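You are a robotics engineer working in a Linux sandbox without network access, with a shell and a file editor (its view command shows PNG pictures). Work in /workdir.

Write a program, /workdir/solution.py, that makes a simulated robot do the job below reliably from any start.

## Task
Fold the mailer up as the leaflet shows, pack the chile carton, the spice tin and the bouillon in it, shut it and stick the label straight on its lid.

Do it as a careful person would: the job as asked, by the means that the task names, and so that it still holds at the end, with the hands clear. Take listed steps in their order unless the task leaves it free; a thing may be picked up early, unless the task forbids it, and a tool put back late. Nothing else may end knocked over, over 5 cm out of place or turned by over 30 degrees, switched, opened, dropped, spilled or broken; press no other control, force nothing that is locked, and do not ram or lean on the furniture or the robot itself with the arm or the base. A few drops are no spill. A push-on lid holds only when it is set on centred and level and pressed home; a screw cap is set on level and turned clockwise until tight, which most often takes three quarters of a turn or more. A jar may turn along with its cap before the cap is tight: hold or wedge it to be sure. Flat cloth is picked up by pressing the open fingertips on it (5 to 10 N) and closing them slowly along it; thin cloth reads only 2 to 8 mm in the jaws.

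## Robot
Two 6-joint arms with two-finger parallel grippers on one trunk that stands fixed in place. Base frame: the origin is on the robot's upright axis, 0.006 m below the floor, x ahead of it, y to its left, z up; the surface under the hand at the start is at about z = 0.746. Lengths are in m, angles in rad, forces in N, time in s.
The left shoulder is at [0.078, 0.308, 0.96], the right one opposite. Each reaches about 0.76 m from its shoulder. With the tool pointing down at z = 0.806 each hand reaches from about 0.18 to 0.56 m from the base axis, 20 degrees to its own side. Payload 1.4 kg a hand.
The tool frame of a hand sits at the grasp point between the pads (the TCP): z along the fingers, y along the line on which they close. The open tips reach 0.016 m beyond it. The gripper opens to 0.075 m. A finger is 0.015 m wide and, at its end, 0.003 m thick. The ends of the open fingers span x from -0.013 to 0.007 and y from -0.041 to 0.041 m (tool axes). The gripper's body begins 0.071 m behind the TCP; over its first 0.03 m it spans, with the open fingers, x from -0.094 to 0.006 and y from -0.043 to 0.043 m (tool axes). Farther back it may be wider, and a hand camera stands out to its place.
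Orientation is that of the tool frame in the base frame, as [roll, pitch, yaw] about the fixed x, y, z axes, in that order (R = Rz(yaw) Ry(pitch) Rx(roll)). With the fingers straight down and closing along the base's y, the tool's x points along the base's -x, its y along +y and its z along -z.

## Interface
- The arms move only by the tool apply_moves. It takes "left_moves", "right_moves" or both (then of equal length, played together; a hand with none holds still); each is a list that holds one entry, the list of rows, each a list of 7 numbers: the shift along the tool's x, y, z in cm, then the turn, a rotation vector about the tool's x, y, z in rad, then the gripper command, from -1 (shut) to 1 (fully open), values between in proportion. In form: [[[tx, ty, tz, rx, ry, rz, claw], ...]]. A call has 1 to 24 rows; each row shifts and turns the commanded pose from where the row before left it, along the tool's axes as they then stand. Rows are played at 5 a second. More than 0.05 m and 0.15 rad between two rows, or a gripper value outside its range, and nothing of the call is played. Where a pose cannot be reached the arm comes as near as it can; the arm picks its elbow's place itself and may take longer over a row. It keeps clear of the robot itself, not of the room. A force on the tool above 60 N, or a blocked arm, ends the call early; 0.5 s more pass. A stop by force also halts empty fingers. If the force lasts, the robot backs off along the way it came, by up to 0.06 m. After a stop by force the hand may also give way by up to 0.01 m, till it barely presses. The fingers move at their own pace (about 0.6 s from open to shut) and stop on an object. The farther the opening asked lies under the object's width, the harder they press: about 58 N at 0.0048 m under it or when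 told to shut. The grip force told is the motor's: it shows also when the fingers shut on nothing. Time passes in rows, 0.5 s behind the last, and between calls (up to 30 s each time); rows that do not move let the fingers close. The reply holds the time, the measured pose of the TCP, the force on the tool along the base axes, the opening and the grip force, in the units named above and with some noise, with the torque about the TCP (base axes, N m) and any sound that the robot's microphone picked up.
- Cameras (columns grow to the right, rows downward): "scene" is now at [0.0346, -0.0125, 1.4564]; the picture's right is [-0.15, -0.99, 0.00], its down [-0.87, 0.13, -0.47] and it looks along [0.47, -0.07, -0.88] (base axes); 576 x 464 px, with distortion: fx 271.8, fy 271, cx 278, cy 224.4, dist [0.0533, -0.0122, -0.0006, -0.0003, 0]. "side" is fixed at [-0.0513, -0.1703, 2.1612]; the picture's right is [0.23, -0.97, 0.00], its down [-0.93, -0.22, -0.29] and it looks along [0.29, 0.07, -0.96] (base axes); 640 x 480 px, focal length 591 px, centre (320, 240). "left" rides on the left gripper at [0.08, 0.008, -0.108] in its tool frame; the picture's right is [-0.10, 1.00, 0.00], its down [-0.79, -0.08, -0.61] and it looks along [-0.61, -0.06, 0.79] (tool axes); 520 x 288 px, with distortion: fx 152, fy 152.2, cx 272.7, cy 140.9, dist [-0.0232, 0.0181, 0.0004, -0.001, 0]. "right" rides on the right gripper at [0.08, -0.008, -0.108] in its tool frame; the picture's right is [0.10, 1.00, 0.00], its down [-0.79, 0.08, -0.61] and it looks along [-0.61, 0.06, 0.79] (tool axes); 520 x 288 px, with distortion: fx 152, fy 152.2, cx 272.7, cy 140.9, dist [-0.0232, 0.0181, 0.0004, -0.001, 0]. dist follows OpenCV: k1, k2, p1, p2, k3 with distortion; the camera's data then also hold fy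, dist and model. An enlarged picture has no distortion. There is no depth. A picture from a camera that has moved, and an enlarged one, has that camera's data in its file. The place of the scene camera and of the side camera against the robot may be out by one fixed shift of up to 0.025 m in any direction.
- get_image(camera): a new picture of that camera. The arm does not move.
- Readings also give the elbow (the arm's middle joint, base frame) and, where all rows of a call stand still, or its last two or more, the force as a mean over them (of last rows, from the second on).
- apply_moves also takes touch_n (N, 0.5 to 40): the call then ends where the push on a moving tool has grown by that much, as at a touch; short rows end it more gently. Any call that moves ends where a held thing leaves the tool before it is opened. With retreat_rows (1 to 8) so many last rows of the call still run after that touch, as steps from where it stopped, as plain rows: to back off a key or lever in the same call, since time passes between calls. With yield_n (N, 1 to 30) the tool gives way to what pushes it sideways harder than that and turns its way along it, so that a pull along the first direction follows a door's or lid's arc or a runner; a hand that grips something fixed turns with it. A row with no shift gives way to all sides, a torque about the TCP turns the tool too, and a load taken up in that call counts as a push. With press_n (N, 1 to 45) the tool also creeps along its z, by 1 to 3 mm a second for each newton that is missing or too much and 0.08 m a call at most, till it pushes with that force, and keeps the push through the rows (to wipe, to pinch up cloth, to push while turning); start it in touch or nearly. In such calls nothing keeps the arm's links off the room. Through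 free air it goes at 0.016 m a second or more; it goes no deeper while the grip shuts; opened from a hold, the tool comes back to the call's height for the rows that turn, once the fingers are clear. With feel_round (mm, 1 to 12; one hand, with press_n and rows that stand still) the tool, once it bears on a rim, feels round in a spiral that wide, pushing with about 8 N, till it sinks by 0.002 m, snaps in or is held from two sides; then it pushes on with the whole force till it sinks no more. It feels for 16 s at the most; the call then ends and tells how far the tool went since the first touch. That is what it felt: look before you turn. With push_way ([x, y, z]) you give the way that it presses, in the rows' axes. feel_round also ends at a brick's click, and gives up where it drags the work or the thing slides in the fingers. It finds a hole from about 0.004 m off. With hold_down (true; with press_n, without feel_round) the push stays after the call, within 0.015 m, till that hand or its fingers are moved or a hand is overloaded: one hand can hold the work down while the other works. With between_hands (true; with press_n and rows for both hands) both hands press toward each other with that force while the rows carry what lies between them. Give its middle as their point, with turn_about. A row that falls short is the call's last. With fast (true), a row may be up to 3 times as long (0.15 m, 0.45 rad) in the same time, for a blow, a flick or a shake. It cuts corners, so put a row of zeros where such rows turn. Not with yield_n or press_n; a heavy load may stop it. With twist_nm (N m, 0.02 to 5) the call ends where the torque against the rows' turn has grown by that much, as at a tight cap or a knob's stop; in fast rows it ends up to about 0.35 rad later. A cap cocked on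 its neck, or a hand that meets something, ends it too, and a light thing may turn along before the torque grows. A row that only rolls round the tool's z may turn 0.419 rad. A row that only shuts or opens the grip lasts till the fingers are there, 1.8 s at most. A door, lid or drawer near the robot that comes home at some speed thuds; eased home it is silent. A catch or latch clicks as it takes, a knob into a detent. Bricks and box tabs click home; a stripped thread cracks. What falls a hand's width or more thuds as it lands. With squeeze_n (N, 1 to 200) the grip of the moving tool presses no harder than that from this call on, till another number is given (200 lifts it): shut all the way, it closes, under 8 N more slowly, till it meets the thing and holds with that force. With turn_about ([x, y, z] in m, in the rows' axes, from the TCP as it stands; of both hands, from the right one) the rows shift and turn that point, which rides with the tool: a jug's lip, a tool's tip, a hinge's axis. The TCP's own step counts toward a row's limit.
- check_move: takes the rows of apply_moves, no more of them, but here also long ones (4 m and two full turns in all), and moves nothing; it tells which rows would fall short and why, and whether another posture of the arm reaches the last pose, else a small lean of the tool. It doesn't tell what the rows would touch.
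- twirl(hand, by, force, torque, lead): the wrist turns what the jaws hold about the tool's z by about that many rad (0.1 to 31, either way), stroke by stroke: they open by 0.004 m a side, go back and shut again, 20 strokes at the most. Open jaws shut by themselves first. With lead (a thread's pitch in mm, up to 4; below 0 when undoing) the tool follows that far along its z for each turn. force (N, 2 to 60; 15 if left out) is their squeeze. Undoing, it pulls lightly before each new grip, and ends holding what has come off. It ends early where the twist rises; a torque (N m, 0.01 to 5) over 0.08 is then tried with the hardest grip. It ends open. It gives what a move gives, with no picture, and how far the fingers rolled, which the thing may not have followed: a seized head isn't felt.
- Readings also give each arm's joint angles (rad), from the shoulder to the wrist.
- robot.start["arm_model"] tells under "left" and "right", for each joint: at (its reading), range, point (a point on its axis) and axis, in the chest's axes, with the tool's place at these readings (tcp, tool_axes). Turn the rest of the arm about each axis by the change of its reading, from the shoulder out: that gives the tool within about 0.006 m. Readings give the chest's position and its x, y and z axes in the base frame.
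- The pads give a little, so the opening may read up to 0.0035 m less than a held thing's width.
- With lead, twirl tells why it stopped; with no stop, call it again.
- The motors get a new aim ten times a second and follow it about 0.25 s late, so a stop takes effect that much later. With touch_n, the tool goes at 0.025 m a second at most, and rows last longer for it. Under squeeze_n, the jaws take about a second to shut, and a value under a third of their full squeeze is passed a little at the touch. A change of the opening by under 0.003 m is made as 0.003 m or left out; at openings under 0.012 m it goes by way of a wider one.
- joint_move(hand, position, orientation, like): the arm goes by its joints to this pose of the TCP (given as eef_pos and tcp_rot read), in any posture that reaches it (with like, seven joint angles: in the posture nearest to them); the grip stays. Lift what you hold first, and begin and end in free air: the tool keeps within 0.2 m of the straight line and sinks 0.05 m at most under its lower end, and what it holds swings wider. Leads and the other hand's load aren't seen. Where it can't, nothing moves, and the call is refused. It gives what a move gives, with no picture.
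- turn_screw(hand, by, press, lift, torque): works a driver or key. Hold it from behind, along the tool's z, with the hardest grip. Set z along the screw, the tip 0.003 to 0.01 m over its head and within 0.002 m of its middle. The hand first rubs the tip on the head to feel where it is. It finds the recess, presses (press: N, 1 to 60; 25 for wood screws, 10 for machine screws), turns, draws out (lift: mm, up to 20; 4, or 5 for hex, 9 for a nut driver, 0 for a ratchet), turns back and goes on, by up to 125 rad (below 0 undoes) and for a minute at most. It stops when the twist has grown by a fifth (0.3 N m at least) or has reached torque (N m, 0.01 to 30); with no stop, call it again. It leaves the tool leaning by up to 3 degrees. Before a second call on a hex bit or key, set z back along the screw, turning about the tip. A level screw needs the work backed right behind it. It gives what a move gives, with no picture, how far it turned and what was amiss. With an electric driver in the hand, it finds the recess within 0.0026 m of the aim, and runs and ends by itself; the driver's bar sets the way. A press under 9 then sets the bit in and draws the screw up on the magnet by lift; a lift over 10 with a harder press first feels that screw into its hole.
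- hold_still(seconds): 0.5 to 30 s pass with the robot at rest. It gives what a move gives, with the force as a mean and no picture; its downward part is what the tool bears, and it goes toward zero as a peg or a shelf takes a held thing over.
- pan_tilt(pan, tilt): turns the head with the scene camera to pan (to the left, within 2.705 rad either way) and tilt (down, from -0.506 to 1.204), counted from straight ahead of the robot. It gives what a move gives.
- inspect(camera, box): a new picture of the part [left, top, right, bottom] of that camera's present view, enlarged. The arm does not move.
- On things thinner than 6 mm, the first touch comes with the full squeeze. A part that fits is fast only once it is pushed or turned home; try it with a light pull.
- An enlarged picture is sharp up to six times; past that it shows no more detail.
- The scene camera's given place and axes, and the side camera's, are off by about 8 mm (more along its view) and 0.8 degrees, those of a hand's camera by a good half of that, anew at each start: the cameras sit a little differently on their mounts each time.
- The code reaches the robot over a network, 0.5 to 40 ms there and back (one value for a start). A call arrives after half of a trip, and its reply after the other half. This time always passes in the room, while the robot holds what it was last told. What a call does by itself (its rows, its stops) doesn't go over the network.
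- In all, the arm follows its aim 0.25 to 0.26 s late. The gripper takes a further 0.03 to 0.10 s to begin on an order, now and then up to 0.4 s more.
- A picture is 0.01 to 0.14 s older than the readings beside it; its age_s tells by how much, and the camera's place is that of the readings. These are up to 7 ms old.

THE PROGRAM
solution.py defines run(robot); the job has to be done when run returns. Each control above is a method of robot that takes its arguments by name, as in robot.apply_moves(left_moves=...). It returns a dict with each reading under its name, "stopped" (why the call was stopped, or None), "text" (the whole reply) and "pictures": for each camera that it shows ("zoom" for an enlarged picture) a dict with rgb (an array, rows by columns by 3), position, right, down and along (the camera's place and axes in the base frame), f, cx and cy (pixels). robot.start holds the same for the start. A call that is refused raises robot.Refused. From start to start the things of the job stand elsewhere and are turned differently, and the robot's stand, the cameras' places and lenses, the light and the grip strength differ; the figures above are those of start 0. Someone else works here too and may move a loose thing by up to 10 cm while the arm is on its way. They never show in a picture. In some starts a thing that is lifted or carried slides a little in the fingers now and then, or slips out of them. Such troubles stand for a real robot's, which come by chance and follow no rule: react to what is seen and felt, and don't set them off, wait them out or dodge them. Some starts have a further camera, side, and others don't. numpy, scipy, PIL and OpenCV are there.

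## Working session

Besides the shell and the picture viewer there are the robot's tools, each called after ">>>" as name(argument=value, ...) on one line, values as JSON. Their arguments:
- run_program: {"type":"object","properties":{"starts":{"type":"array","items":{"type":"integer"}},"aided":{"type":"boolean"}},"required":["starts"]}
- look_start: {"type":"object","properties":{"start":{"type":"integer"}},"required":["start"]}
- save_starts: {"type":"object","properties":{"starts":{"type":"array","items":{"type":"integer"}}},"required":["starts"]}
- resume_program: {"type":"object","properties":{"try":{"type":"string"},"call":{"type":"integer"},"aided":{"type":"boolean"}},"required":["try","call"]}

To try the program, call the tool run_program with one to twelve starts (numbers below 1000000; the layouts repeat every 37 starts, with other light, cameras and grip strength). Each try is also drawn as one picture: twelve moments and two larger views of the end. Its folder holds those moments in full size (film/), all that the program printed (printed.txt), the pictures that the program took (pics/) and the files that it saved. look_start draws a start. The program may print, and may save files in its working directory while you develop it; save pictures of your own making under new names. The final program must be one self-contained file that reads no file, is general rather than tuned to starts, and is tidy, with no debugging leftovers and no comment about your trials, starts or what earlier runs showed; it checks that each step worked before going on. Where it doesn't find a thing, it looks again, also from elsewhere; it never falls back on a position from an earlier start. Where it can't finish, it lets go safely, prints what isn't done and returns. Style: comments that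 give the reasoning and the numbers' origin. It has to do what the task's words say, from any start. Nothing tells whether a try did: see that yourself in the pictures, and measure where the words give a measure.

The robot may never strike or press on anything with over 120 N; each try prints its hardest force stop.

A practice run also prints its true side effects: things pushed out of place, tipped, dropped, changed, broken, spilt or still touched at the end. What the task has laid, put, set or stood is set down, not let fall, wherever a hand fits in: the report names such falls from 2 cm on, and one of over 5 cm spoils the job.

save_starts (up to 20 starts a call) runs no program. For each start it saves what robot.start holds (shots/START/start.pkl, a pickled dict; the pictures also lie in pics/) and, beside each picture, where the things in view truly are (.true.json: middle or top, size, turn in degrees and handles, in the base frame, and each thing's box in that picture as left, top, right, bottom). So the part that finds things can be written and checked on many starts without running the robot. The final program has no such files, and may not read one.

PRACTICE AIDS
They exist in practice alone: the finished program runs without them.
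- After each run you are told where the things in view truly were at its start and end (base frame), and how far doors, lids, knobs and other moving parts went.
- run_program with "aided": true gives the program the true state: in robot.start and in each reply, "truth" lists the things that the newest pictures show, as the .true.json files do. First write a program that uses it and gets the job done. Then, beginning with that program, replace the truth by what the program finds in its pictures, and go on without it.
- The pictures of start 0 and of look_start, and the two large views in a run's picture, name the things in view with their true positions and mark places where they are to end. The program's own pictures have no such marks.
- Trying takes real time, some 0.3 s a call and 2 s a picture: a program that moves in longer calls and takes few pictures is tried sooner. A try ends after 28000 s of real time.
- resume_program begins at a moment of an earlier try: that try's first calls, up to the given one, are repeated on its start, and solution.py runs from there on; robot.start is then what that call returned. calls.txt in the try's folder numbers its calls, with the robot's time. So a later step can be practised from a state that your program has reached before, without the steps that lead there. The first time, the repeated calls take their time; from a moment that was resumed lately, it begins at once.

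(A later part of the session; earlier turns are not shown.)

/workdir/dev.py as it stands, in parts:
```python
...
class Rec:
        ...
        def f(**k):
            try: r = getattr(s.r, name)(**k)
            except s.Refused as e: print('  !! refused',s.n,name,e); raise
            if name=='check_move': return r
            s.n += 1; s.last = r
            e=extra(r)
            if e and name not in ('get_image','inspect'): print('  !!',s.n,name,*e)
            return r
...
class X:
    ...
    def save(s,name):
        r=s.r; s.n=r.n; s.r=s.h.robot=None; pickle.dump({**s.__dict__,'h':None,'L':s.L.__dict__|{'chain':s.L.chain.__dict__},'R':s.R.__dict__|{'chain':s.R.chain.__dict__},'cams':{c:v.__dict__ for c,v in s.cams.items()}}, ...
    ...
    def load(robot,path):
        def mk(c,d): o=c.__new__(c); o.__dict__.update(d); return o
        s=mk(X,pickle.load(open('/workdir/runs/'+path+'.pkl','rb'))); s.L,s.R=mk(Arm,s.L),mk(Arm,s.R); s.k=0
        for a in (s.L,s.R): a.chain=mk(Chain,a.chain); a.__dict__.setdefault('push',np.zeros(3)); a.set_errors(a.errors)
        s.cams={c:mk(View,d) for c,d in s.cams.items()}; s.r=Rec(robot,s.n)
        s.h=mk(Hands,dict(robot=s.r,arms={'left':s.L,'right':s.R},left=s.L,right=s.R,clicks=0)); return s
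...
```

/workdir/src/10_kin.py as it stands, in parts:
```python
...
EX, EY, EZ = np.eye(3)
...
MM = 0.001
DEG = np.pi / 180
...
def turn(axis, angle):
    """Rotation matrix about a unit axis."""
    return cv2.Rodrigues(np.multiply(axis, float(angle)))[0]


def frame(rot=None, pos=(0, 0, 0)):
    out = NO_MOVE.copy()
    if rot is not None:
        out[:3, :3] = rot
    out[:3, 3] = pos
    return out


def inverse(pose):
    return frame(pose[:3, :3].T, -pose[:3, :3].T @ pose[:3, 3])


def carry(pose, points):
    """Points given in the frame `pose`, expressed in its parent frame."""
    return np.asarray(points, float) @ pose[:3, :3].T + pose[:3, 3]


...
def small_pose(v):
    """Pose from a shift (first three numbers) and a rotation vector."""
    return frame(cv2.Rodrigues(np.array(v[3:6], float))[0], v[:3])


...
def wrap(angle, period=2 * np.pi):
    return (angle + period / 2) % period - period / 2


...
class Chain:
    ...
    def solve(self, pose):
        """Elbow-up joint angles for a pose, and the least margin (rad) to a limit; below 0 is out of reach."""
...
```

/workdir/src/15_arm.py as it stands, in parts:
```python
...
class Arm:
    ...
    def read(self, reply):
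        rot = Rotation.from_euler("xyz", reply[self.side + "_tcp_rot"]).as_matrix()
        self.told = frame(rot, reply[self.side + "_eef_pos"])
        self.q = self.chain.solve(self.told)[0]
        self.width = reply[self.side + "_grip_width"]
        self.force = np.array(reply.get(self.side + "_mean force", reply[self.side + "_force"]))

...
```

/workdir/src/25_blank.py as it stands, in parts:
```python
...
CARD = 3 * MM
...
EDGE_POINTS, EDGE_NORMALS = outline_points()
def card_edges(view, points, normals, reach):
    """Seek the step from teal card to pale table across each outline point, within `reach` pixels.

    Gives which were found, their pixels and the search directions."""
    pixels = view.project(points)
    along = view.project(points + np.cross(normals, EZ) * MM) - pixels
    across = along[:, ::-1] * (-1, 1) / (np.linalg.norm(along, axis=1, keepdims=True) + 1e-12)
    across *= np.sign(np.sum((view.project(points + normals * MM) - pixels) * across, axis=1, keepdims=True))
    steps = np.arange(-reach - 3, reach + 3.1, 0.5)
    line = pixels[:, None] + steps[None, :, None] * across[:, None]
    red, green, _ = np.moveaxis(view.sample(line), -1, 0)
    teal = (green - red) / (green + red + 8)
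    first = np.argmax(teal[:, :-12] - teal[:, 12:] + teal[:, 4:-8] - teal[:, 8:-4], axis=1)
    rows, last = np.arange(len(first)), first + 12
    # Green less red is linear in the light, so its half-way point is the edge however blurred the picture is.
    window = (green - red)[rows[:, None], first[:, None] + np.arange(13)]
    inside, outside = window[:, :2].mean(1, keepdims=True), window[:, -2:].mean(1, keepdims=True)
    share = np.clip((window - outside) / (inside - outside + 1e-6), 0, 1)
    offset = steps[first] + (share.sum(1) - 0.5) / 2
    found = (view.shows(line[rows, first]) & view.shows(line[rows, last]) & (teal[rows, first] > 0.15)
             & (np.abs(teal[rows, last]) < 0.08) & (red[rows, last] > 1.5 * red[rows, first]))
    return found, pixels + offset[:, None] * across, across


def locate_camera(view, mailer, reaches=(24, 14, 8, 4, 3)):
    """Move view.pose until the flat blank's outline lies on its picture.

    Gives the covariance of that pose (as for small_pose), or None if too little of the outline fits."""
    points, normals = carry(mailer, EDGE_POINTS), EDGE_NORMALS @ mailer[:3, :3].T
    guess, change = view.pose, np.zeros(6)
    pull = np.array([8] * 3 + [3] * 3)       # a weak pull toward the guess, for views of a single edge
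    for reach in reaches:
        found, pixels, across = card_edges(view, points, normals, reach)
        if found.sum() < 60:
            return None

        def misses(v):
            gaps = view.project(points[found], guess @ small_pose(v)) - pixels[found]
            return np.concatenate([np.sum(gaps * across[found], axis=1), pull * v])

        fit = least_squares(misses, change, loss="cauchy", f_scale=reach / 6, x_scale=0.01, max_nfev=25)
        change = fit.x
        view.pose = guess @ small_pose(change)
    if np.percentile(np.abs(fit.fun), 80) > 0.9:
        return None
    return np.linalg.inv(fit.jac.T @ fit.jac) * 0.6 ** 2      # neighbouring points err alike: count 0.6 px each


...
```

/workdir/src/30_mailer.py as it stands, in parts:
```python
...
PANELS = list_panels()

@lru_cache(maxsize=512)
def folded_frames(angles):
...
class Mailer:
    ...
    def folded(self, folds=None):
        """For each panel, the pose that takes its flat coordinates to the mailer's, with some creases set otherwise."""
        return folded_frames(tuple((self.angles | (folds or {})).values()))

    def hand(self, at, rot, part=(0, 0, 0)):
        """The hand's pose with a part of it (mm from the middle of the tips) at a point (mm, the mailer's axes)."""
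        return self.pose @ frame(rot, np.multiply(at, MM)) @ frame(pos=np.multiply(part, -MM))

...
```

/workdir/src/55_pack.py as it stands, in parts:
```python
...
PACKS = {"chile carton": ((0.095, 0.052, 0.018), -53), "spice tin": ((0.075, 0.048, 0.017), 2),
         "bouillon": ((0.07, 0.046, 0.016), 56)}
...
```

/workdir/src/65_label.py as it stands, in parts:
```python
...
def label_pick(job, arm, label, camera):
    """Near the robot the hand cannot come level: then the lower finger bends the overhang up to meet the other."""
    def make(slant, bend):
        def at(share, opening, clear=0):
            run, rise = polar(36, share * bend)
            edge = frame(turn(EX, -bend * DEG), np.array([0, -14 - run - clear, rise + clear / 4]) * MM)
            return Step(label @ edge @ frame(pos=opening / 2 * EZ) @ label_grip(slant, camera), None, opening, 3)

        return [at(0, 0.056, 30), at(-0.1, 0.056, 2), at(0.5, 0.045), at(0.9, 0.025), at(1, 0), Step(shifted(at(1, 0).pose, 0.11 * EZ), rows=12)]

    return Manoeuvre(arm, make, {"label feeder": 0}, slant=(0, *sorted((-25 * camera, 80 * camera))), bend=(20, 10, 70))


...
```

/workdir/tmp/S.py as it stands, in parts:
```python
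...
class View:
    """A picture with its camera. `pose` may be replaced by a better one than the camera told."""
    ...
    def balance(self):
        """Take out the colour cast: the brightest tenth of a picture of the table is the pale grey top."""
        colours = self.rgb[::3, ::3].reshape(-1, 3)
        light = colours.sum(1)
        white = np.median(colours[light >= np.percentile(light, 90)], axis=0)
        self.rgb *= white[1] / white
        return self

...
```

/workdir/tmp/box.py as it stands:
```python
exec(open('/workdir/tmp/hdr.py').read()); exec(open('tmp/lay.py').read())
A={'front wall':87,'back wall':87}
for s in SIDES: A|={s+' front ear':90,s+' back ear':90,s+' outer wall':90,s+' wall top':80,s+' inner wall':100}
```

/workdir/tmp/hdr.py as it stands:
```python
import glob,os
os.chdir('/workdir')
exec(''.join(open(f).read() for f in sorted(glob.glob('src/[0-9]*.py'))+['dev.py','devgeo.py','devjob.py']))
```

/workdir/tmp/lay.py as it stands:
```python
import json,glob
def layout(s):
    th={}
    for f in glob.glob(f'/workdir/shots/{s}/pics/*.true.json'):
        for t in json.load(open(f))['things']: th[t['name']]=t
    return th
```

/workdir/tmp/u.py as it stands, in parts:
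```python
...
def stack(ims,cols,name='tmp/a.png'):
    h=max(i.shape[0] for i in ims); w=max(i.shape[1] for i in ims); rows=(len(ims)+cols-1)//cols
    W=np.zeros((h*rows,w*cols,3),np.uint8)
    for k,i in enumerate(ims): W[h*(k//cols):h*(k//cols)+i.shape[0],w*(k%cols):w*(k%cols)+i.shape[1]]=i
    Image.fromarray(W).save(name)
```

View /workdir/tmp/a.png

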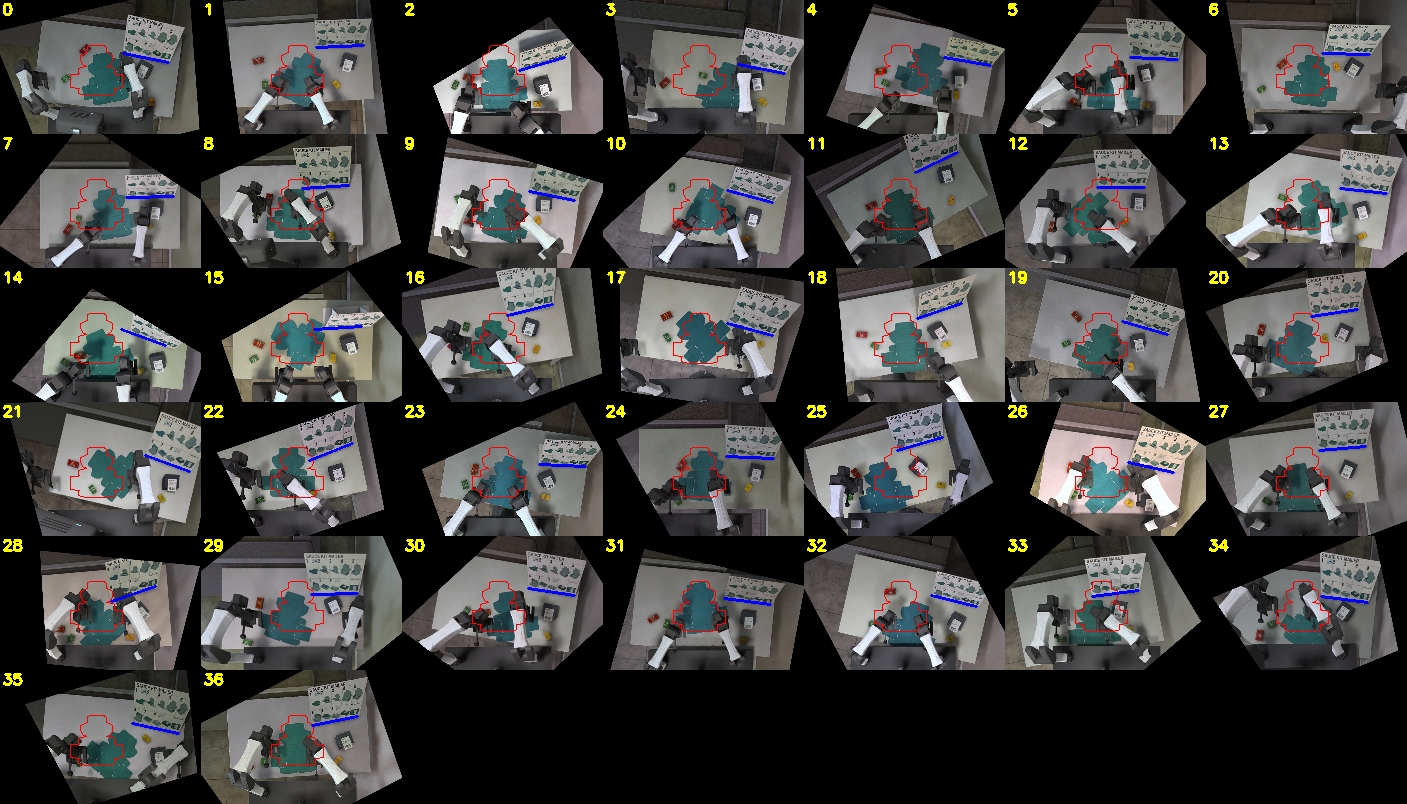

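```bash
cd /workdir
cat > tmp/col.py <<'EOF'
exec(open('/workdir/tmp/box.py').read())
D={}
for n in range(37):
    st=pickle.load(open(f'shots/{n}/start.pkl','rb'))
    for c in ('scene','side','left','right'):
        v=View(st['pictures'][c]).balance()
        for t in json.load(open(f'shots/{n}/pics/000_{c}.true.json'))['things']:
            if t['name'] not in (*PACKS,'mailer lid'): continue
            b=[k for k in t if 'box' in k][0]; l,tp,r,bo=np.int32(t[b]); p=v.rgb[max(tp,0):bo,max(l,0):r]
            if p.size<150: continue
            h=cv2.cvtColor(p/255,cv2.COLOR_RGB2HSV).reshape(-1,3); ref={'chile carton':8,'spice tin':110,'bouillon':45,'mailer lid':185}[t['name']]
            k=(np.abs(wrap(h[:,0]-ref,360))<35)&(h[:,1]>.25)
            if k.mean()>.25: D.setdefault((t['name'],c if c=='scene' else 'o'),[]).append([np.median(wrap(h[k,0]-ref,360))+ref,np.median(h[k,1]),np.median(h[k,2])*255/np.percentile(v.rgb[...,1],95)])
for k in sorted(D): print(k,len(D[k]),*[np.round(np.percentile(np.array(D[k])[:,i],[0,10,50,90,100]),0 if i==0 else 2) for i in range(3)])
Image.fromarray(np.vstack([np.hstack([cv2.resize(pickle.load(open(f'shots/{n}/start.pkl','rb'))['pictures']['scene']['rgb'],(288,232),interpolation=cv2.INTER_AREA) for n in r]) for r in ((0,3,6,11),(17,19,20,21))])).save('tmp/a.png')
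for n in range(0,37,4):
    st=pickle.load(open(f'shots/{n}/start.pkl','rb')); p=st['pictures']['scene']; print(np.round(p['position'],3),round(p['f']),st['head pan, tilt'],st['left_eef_pos'],st['right_eef_pos'])
EOF
python3 tmp/col.py | head -30
```

```text
Traceback (most recent call last):
  File "/workdir/tmp/col.py", line 9, in <module>
    b=[k for k in t if 'box' in k][0]; l,tp,r,bo=np.int32(t[b]); p=v.rgb[max(tp,0):bo,max(l,0):r]
      ~~~~~~~~~~~~~~~~~~~~~~~~~~~~^^^
IndexError: list index out of range
```

View /workdir/tmp/a.png

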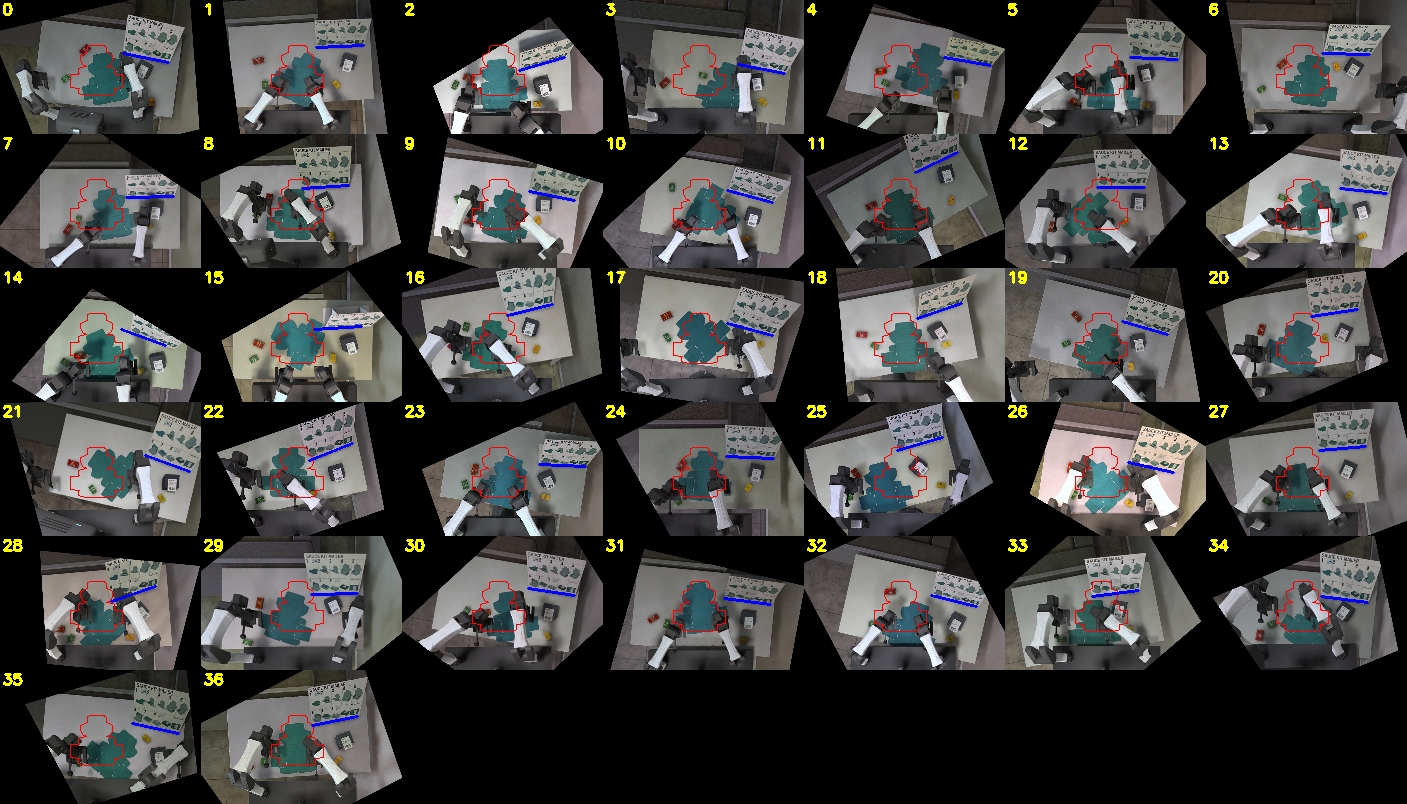

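```bash
cd /workdir && rm tmp/a.png; python3 -c "
import json;print(json.load(open('shots/0/pics/000_scene.true.json'))['things'][1])"; sed -i "s/b=\[k for k in t if 'box' in k\]\[0\]/b=[k for k in t if isinstance(t[k],list) and len(t[k])==4][0]/" tmp/col.py; python3 tmp/col.py 2>&1 | head -30
```

```text
{'name': 'chile carton', 'centre': [0.682, 0.144, 0.755], 'size': [0.095, 0.052, 0.018], 'yaw': -46.0, 'tilt': 0, 'foot_top_z': [0.746, 0.764], 'box': [192, 145, 225, 174]}
Traceback (most recent call last):
  File "/workdir/tmp/col.py", line 9, in <module>
    b=[k for k in t if isinstance(t[k],list) and len(t[k])==4][0]; l,tp,r,bo=np.int32(t[b]); p=v.rgb[max(tp,0):bo,max(l,0):r]
      ~~~~~~~~~~~~~~~~~~~~~~~~~~~~~~~~~~~~~~~~~~~~~~~~~~~~~~~~^^^
IndexError: list index out of range
```

```bash
cd /workdir && sed -i "s/if t\['name'\] not in (\*PACKS,'mailer lid'): continue/if t['name'] not in (*PACKS,'mailer lid') or 'box' not in t: continue/" tmp/col.py; python3 tmp/col.py 2>&1 | head -30
```

```text
('bouillon', 'o') 93 [36. 38. 44. 49. 53.] [0.59 0.64 0.74 0.86 0.95] [0.37 0.52 0.78 0.98 1.15]
('bouillon', 'scene') 36 [36. 37. 43. 47. 49.] [0.59 0.64 0.75 0.82 0.88] [0.38 0.45 0.73 0.89 0.96]
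('chile carton', 'o') 92 [-9. -2.  8. 15. 19.] [0.37 0.52 0.64 0.78 0.97] [0.37 0.42 0.6  0.74 0.83]
('chile carton', 'scene') 33 [-6. -1.  8. 16. 19.] [0.48 0.59 0.67 0.78 0.86] [0.32 0.38 0.56 0.64 0.8 ]
('mailer lid', 'o') 30 [169. 174. 182. 192. 202.] [0.47 0.48 0.52 0.6  0.65] [0.42 0.5  0.58 0.65 0.68]
('mailer lid', 'scene') 10 [170. 170. 179. 191. 193.] [0.48 0.49 0.53 0.58 0.58] [0.42 0.44 0.54 0.58 0.59]
('spice tin', 'o') 91 [ 87. 101. 110. 120. 127.] [0.3  0.33 0.42 0.5  0.6 ] [0.27 0.34 0.48 0.57 0.61]
('spice tin', 'scene') 34 [ 95.  97. 106. 112. 117.] [0.33 0.39 0.43 0.51 0.54] [0.27 0.31 0.46 0.52 0.62]
[ 0.035 -0.012  1.456] 272 [-0.154, 1.077] [0.2876, 0.4216, 0.9585] [0.331, -0.2116, 0.9599]
[ 0.034 -0.028  1.459] 276 [-0.335, 1.044] [0.2719, 0.0299, 0.9508] [0.3203, -0.3279, 1.0219]
[0.031 0.009 1.453] 253 [0.113, 1.115] [0.3423, 0.1967, 0.9592] [0.3214, -0.0846, 0.9596]
[0.035 0.017 1.458] 239 [0.209, 1.063] [0.3812, 0.2994, 0.9443] [0.2685, 0.0082, 0.9458]
[0.037 0.004 1.458] 222 [0.051, 1.056] [0.3377, 0.2032, 0.9465] [0.2669, -0.0668, 0.9936]
[0.05  0.007 1.47 ] 237 [0.073, 0.918] [0.2856, 0.275, 0.9787] [0.2981, -0.4004, 0.9515]
[ 0.028 -0.022  1.453] 299 [-0.286, 1.122] [0.3158, 0.0984, 0.9548] [0.3417, -0.1979, 0.9542]
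[0.036 0.    1.457] 300 [0.003, 1.07] [0.3175, 0.0942, 0.9457] [0.2872, -0.1679, 1.0049]
[ 0.025 -0.021  1.451] 222 [-0.291, 1.15] [0.3248, 0.0851, 0.9597] [0.2815, -0.1779, 1.0217]
[0.037 0.01  1.458] 251 [0.122, 1.052] [0.3386, 0.2025, 0.9542] [0.2541, -0.0944, 1.0057]
```

View /workdir/tmp/a.png

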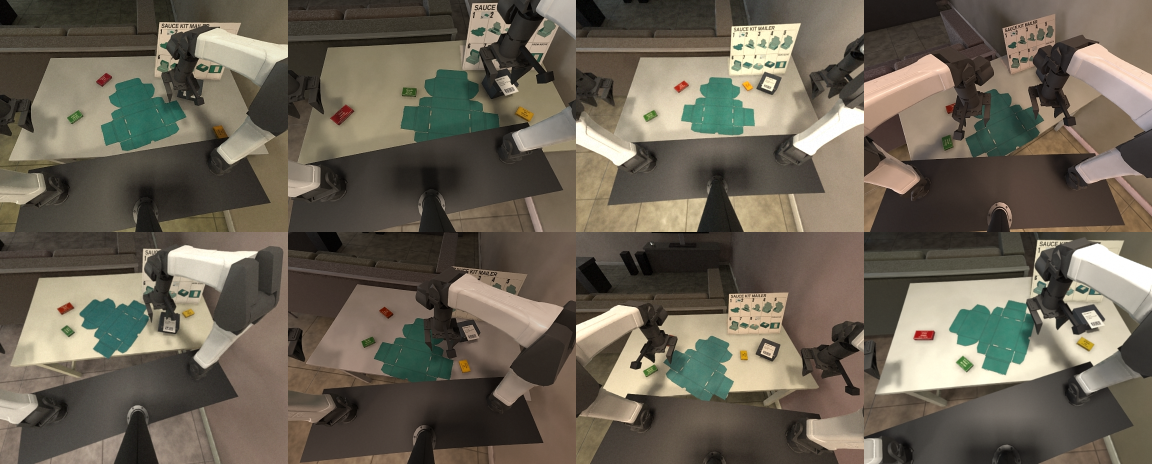

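```bash
cd /workdir && mkdir -p old && cp -r src dev*.py old/ && cat > tmp/t3.py <<'EOF'
exec(open('/workdir/tmp/box.py').read())
S=set(); R=[]
for n in range(37):
    L=layout(n)
    for k in ('label feeder','label',*PACKS,'mailer','instruction leaflet'):
        if k in L: S.add((k,tuple(L[k]['size'])))
    if 'label feeder' in L: l,f=L['label'],L['label feeder']; R.append([*turn(EZ,-l['yaw']*DEG)@np.subtract(f['centre'],l['centre'])*1000,f['yaw']-l['yaw']])
print(sorted(S)); print(len(R),np.min(R,0),np.max(R,0)); z=[layout(n)['mailer']['centre'][2] for n in range(37)]; print(min(z),max(z))
EOF
python3 tmp/t3.py
cat > src/20_see.py <<'EOF'
# ------------------------------------------------------------------ pictures

# Hue and its spread (degrees) and the usual saturation of the coloured things.
COLOURS = {"mailer": (184, 34, 0.53), "chile carton": (4, 22, 0.62), "spice tin": (108, 34, 0.4), "bouillon": (46, 18, 0.75)}


class View:
    """A picture with its camera. `pose` may be replaced by a better one than the camera told."""

    def __init__(self, picture):
        # The brightest tenth of a picture is the pale table top: scaling that to 1 takes out exposure and colour cast.
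        colours = picture["rgb"][::3, ::3].reshape(-1, 3).astype(float)
        white = np.median(colours[colours.sum(1) >= np.percentile(colours.sum(1), 90)], axis=0)
        self.rgb = (picture["rgb"] / (white + 1)).astype(np.float32)
        axes = np.column_stack([picture[key] for key in ("right", "down", "along")])
        self.told = frame(Rotation.from_matrix(axes).as_matrix(), picture["position"])
        self.pose = self.told
        self.focal = np.array([picture["f"], picture.get("fy", picture["f"])])
        self.centre = np.array([picture["cx"], picture["cy"]]) - 0.5     # pixel centres lie at halves
        self.dist = np.array(picture.get("dist", np.zeros(5)), float)
        self.size = np.array(self.rgb.shape[1::-1])
        self.open = np.ones(self.rgb.shape[:2], np.float32)      # 0 where something is in the way

    def project(self, points, pose=None):
        """Pixels of points; those behind or far beside the camera fall outside the picture."""
        local = carry(inverse(self.pose if pose is None else pose), points)
        depth = np.maximum(local[..., 2], 0.45 * np.hypot(local[..., 0], local[..., 1]) + 1e-9)
        x, y = local[..., 0] / depth, local[..., 1] / depth
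        k1, k2, p1, p2, k3 = self.dist
        r2 = x * x + y * y
        gain = 1 + r2 * (k1 + r2 * (k2 + r2 * k3))
        bent = [x * gain + 2 * p1 * x * y + p2 * (r2 + 2 * x * x), y * gain + p1 * (r2 + 2 * y * y) + 2 * p2 * x * y]
        return np.stack(bent, -1) * self.focal + self.centre

    def ray(self, pixel):
        """A pixel's direction in the camera's axes, scaled to a depth of one."""
        flat = ((pixel - self.centre) / self.focal).reshape(1, 1, 2)
        return np.append(cv2.undistortPoints(flat, np.eye(3), self.dist), 1)

    def shows(self, pixels, border=1):
        return np.all((pixels >= border) & (pixels <= self.size - 1 - border), axis=-1)

    def sample(self, pixels, image=None):
        """Bilinear values at a rows x columns x 2 array of pixels."""
        pixels = np.clip(pixels, -9, 9999).astype(np.float32)
        return cv2.remap(self.rgb if image is None else image, pixels[..., 0], pixels[..., 1], cv2.INTER_LINEAR)

    def coloured(self, name):
        """About how much of each pixel has a thing's colour."""
        hue, spread, usual = COLOURS[name]
        hues, saturation, light = cv2.split(cv2.cvtColor(cv2.GaussianBlur(self.rgb, None, 0.6), cv2.COLOR_RGB2HSV))
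        saturation *= light / (light + 0.04)        # in the dark it is only noise
        return np.clip((saturation / usual - 0.24) / 0.34, 0, 1) * (np.abs(wrap(hues - hue, 360)) < spread)

    def shrunk(self, image, level):
        return cv2.resize(image, tuple(self.size // level), interpolation=cv2.INTER_AREA)

    def paint(self, shapes, level=1, pose=None):
        """A picture, so many times smaller, of convex shapes: each (points, value), the later over the earlier."""
        size = self.size // level * min(2 * level, 6)
        pixels = (self.project(np.vstack([points for points, _ in shapes]), pose) + 0.5) * size / self.size - 0.5
        corners, first, image = np.int32(16 * pixels), 0, np.zeros(size[::-1], np.uint8)
        for points, value in shapes:
            cv2.fillConvexPoly(image, cv2.convexHull(corners[first:first + len(points)]), 255 * value, shift=4)
            first += len(points)
        return self.shrunk(image, level) * np.float32(1 / 255)


def soft(image, by=1):
    return cv2.GaussianBlur(image.astype(np.float32), None, by)


def filled(image, width):
    """A mask with its gaps (print, mostly) closed."""
    return cv2.morphologyEx(image, cv2.MORPH_CLOSE, cv2.getStructuringElement(cv2.MORPH_ELLIPSE, (width, width)))


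def fit_picture(view, target, draw, steps, spreads, levels, start=None):
    """The changes with which draw(changes, level) is most like the target picture: Gauss-Newton, from coarse to fine.

    `steps` are changes that move an edge by about a pixel, `spreads` how large the changes are expected to be."""
    changes = np.zeros(len(steps)) if start is None else np.array(start, float)
    firmness = 1 / np.square(spreads)
    for level in levels:
        weight, wanted = view.shrunk(view.open, level), view.shrunk(target * view.open, level)
        nudges = np.diag(steps) * level
        slopes = np.array([soft(weight * (draw(changes + nudge, level) - draw(changes - nudge, level))).ravel()
                           / np.float32(2 * nudge.sum()) for nudge in nudges])
        normal = slopes @ slopes.T + np.diag(firmness)
        for _ in range(3):
            miss = soft(wanted - weight * draw(changes, level)).ravel()
            change = np.linalg.solve(normal + np.diag(0.3 / nudges.sum(0) ** 2), slopes @ miss - firmness * changes)
            changes += np.clip(change, -2 * nudges.sum(0), 2 * nudges.sum(0))
    return changes


def likeness(view, target, drawn, level):
    """How much a drawn shape and the target have in common where the view is open, 0 to 1."""
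    wanted, drawn = view.shrunk(target * view.open, level), drawn * view.shrunk(view.open, level)
    return np.minimum(wanted, drawn).sum() / (np.maximum(wanted, drawn).sum() + 1)


def on_table(x, y, yaw, z=0):
    return frame(turn(EZ, yaw), (x, y, z))


def place_of(pose):
    return np.array([*pose[:2, 3], np.arctan2(pose[1, 0], pose[0, 0])])


def best_place(view, marks, z, middle, spans, steps):
    """Try a thing at a grid of places (x, y, turn) on the table, then ever finer around the best.

    A mark is (points on the thing, a picture that is 1 where such points may lie). Gives the score, 0 to 1, and the pose."""
    def scores(xs, ys, yaw):
        shifts = np.stack(np.meshgrid(xs, ys, z, indexing="ij"), -1).reshape(-1, 1, 3)
        shares = [view.sample(view.project(shifts + points @ turn(EZ, yaw).T), image).mean(1) for points, image in marks]
        return np.prod(shares, axis=0).reshape(len(xs), len(ys))

    for _ in range(3):
        grid = [at + np.arange(-span, span + step / 2, step) for at, span, step in zip(middle, spans, steps)]
        table = np.stack([scores(*grid[:2], yaw) for yaw in grid[2]], -1)
        middle = [values[i] for values, i in zip(grid, np.unravel_index(table.argmax(), table.shape))]
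        spans, steps = np.multiply(steps, 1.5), np.divide(steps, 4)
    return table.max(), on_table(*middle, z)


def grid_mm(xs, ys, zs=(0,)):
    return np.array([(x, y, z) for x in xs for y in ys for z in zs]) * MM


EOF
git init -q 2>/dev/null; rm src/22_find.py
python3 - <<'EOF'
s=open('src/25_blank.py').read()
s=s.replace("(green + red + 8)","(green + red + 0.05)")
s=s.replace('''def locate_camera(view, mailer, reaches=(24, 14, 8, 4, 3)):
    """Move view.pose until the flat blank's outline lies on its picture.

    Gives the covariance of that pose (as for small_pose), or None if too little of the outline fits."""
    points, normals = carry(mailer, EDGE_POINTS), EDGE_NORMALS @ mailer[:3, :3].T
    guess, change = view.pose, np.zeros(6)
    pull = np.array([8] * 3 + [3] * 3)       # a weak pull toward the guess, for views of a single edge
    for reach in reaches:
''','''def locate_camera(view, blank):
    """Move view.pose until the flat blank lies on its picture: roughly by its area, then finely by its outline.

    Gives the covariance of that pose (as for small_pose), or None if too little of the outline fits."""
    points, normals = carry(blank.pose, EDGE_POINTS), EDGE_NORMALS @ blank.pose[:3, :3].T
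    guess, shapes = view.pose, [(carry(blank.pose, panel[3] + CARD / 2 * EZ), 1) for panel in PANELS.values()]
    pixel = np.repeat([np.linalg.norm(guess[:3, 3] - blank.pose[:3, 3]), 1], 3) / view.focal[0]
    change = fit_picture(view, view.coloured("mailer"), lambda v, level: view.paint(shapes, level, guess @ small_pose(v)),
                         pixel, np.repeat([0.03, 0.06], 3), (24, 24, 12, 12, 6, 3))
    pull = np.array([8] * 3 + [3] * 3)       # a weak pull toward the guess, for views of a single edge
    for reach in (8, 4, 3):
''')
open('src/25_blank.py','w').write(s)
s=open('src/30_mailer.py').read()
s=s.replace('''@lru_cache(maxsize=512)''','''def panel_skin(name):
    """A panel's two faces, and its narrow sides: each with its outward normal and whether it is a crease."""
    corners = PANELS[name][3]
    creases = [panel[1:3] for other, panel in PANELS.items() if name in (other, panel[0]) and other != "floor"]
    sides = []
    for a, b in zip(corners, np.roll(corners, -1, axis=0)):
        normal = np.cross(b - a, EZ)
        creased = any(np.abs(np.cross([a, b] - point, axis)).max() < MM for point, axis in creases)
        sides.append((np.array([end + up * CARD * EZ for end in (a, b) for up in (-0.5, 0.5)]),
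                      normal * np.sign(normal @ (a - corners.mean(0))), creased))
    return (corners - CARD / 2 * EZ, corners + CARD / 2 * EZ), sides


SKINS = {name: panel_skin(name) for name in PANELS}


@lru_cache(maxsize=512)''')
s=s.replace('''    def hand(self, at''','''    def corners(self, folds=None, inset=0):
        """The corners of all panels in the mailer's frame, drawn in toward each panel's middle by a share."""
        frames = self.folded(folds)
        return np.vstack([carry(frames[name], (1 - inset) * panel[3] + inset * panel[3].mean(0)) for name, panel in PANELS.items()])

    def looks(self, eye):
        """The shapes that show from a point, from far to near. The card is teal (1) but for its cut edges (0)."""
        frames, layers = self.folded(), []
        for name, (faces, sides) in SKINS.items():
            pose = self.pose @ frames[name]
            seen_from = (eye - pose[:3, 3]) @ pose[:3, :3]
            shapes = [(side, int(creased)) for side, normal, creased in sides if normal @ (seen_from - side[0]) > 0]
            shapes.append((faces[int(seen_from[2] > 0)], 1))
            layers.append((carry(pose, faces[0].mean(0))[2], [(carry(pose, points), value) for points, value in shapes]))
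        return [shape for _, shapes in sorted(layers, key=lambda layer: layer[0]) for shape in shapes]

    def hand(self, at''')
open('src/30_mailer.py','w').write(s)
EOF
```

```text
[('bouillon', (0.07, 0.046, 0.016)), ('chile carton', (0.095, 0.052, 0.018)), ('label', (0.07, 0.1, 0.0)), ('label feeder', (0.12, 0.118, 0.075)), ('mailer', (0.206, 0.133, 0.003)), ('spice tin', (0.075, 0.048, 0.017))]
9 [ -0.4239  32.1383 -38.       0.    ] [  1.0904  33.6152 -37.       0.    ]
0.732 0.751
```

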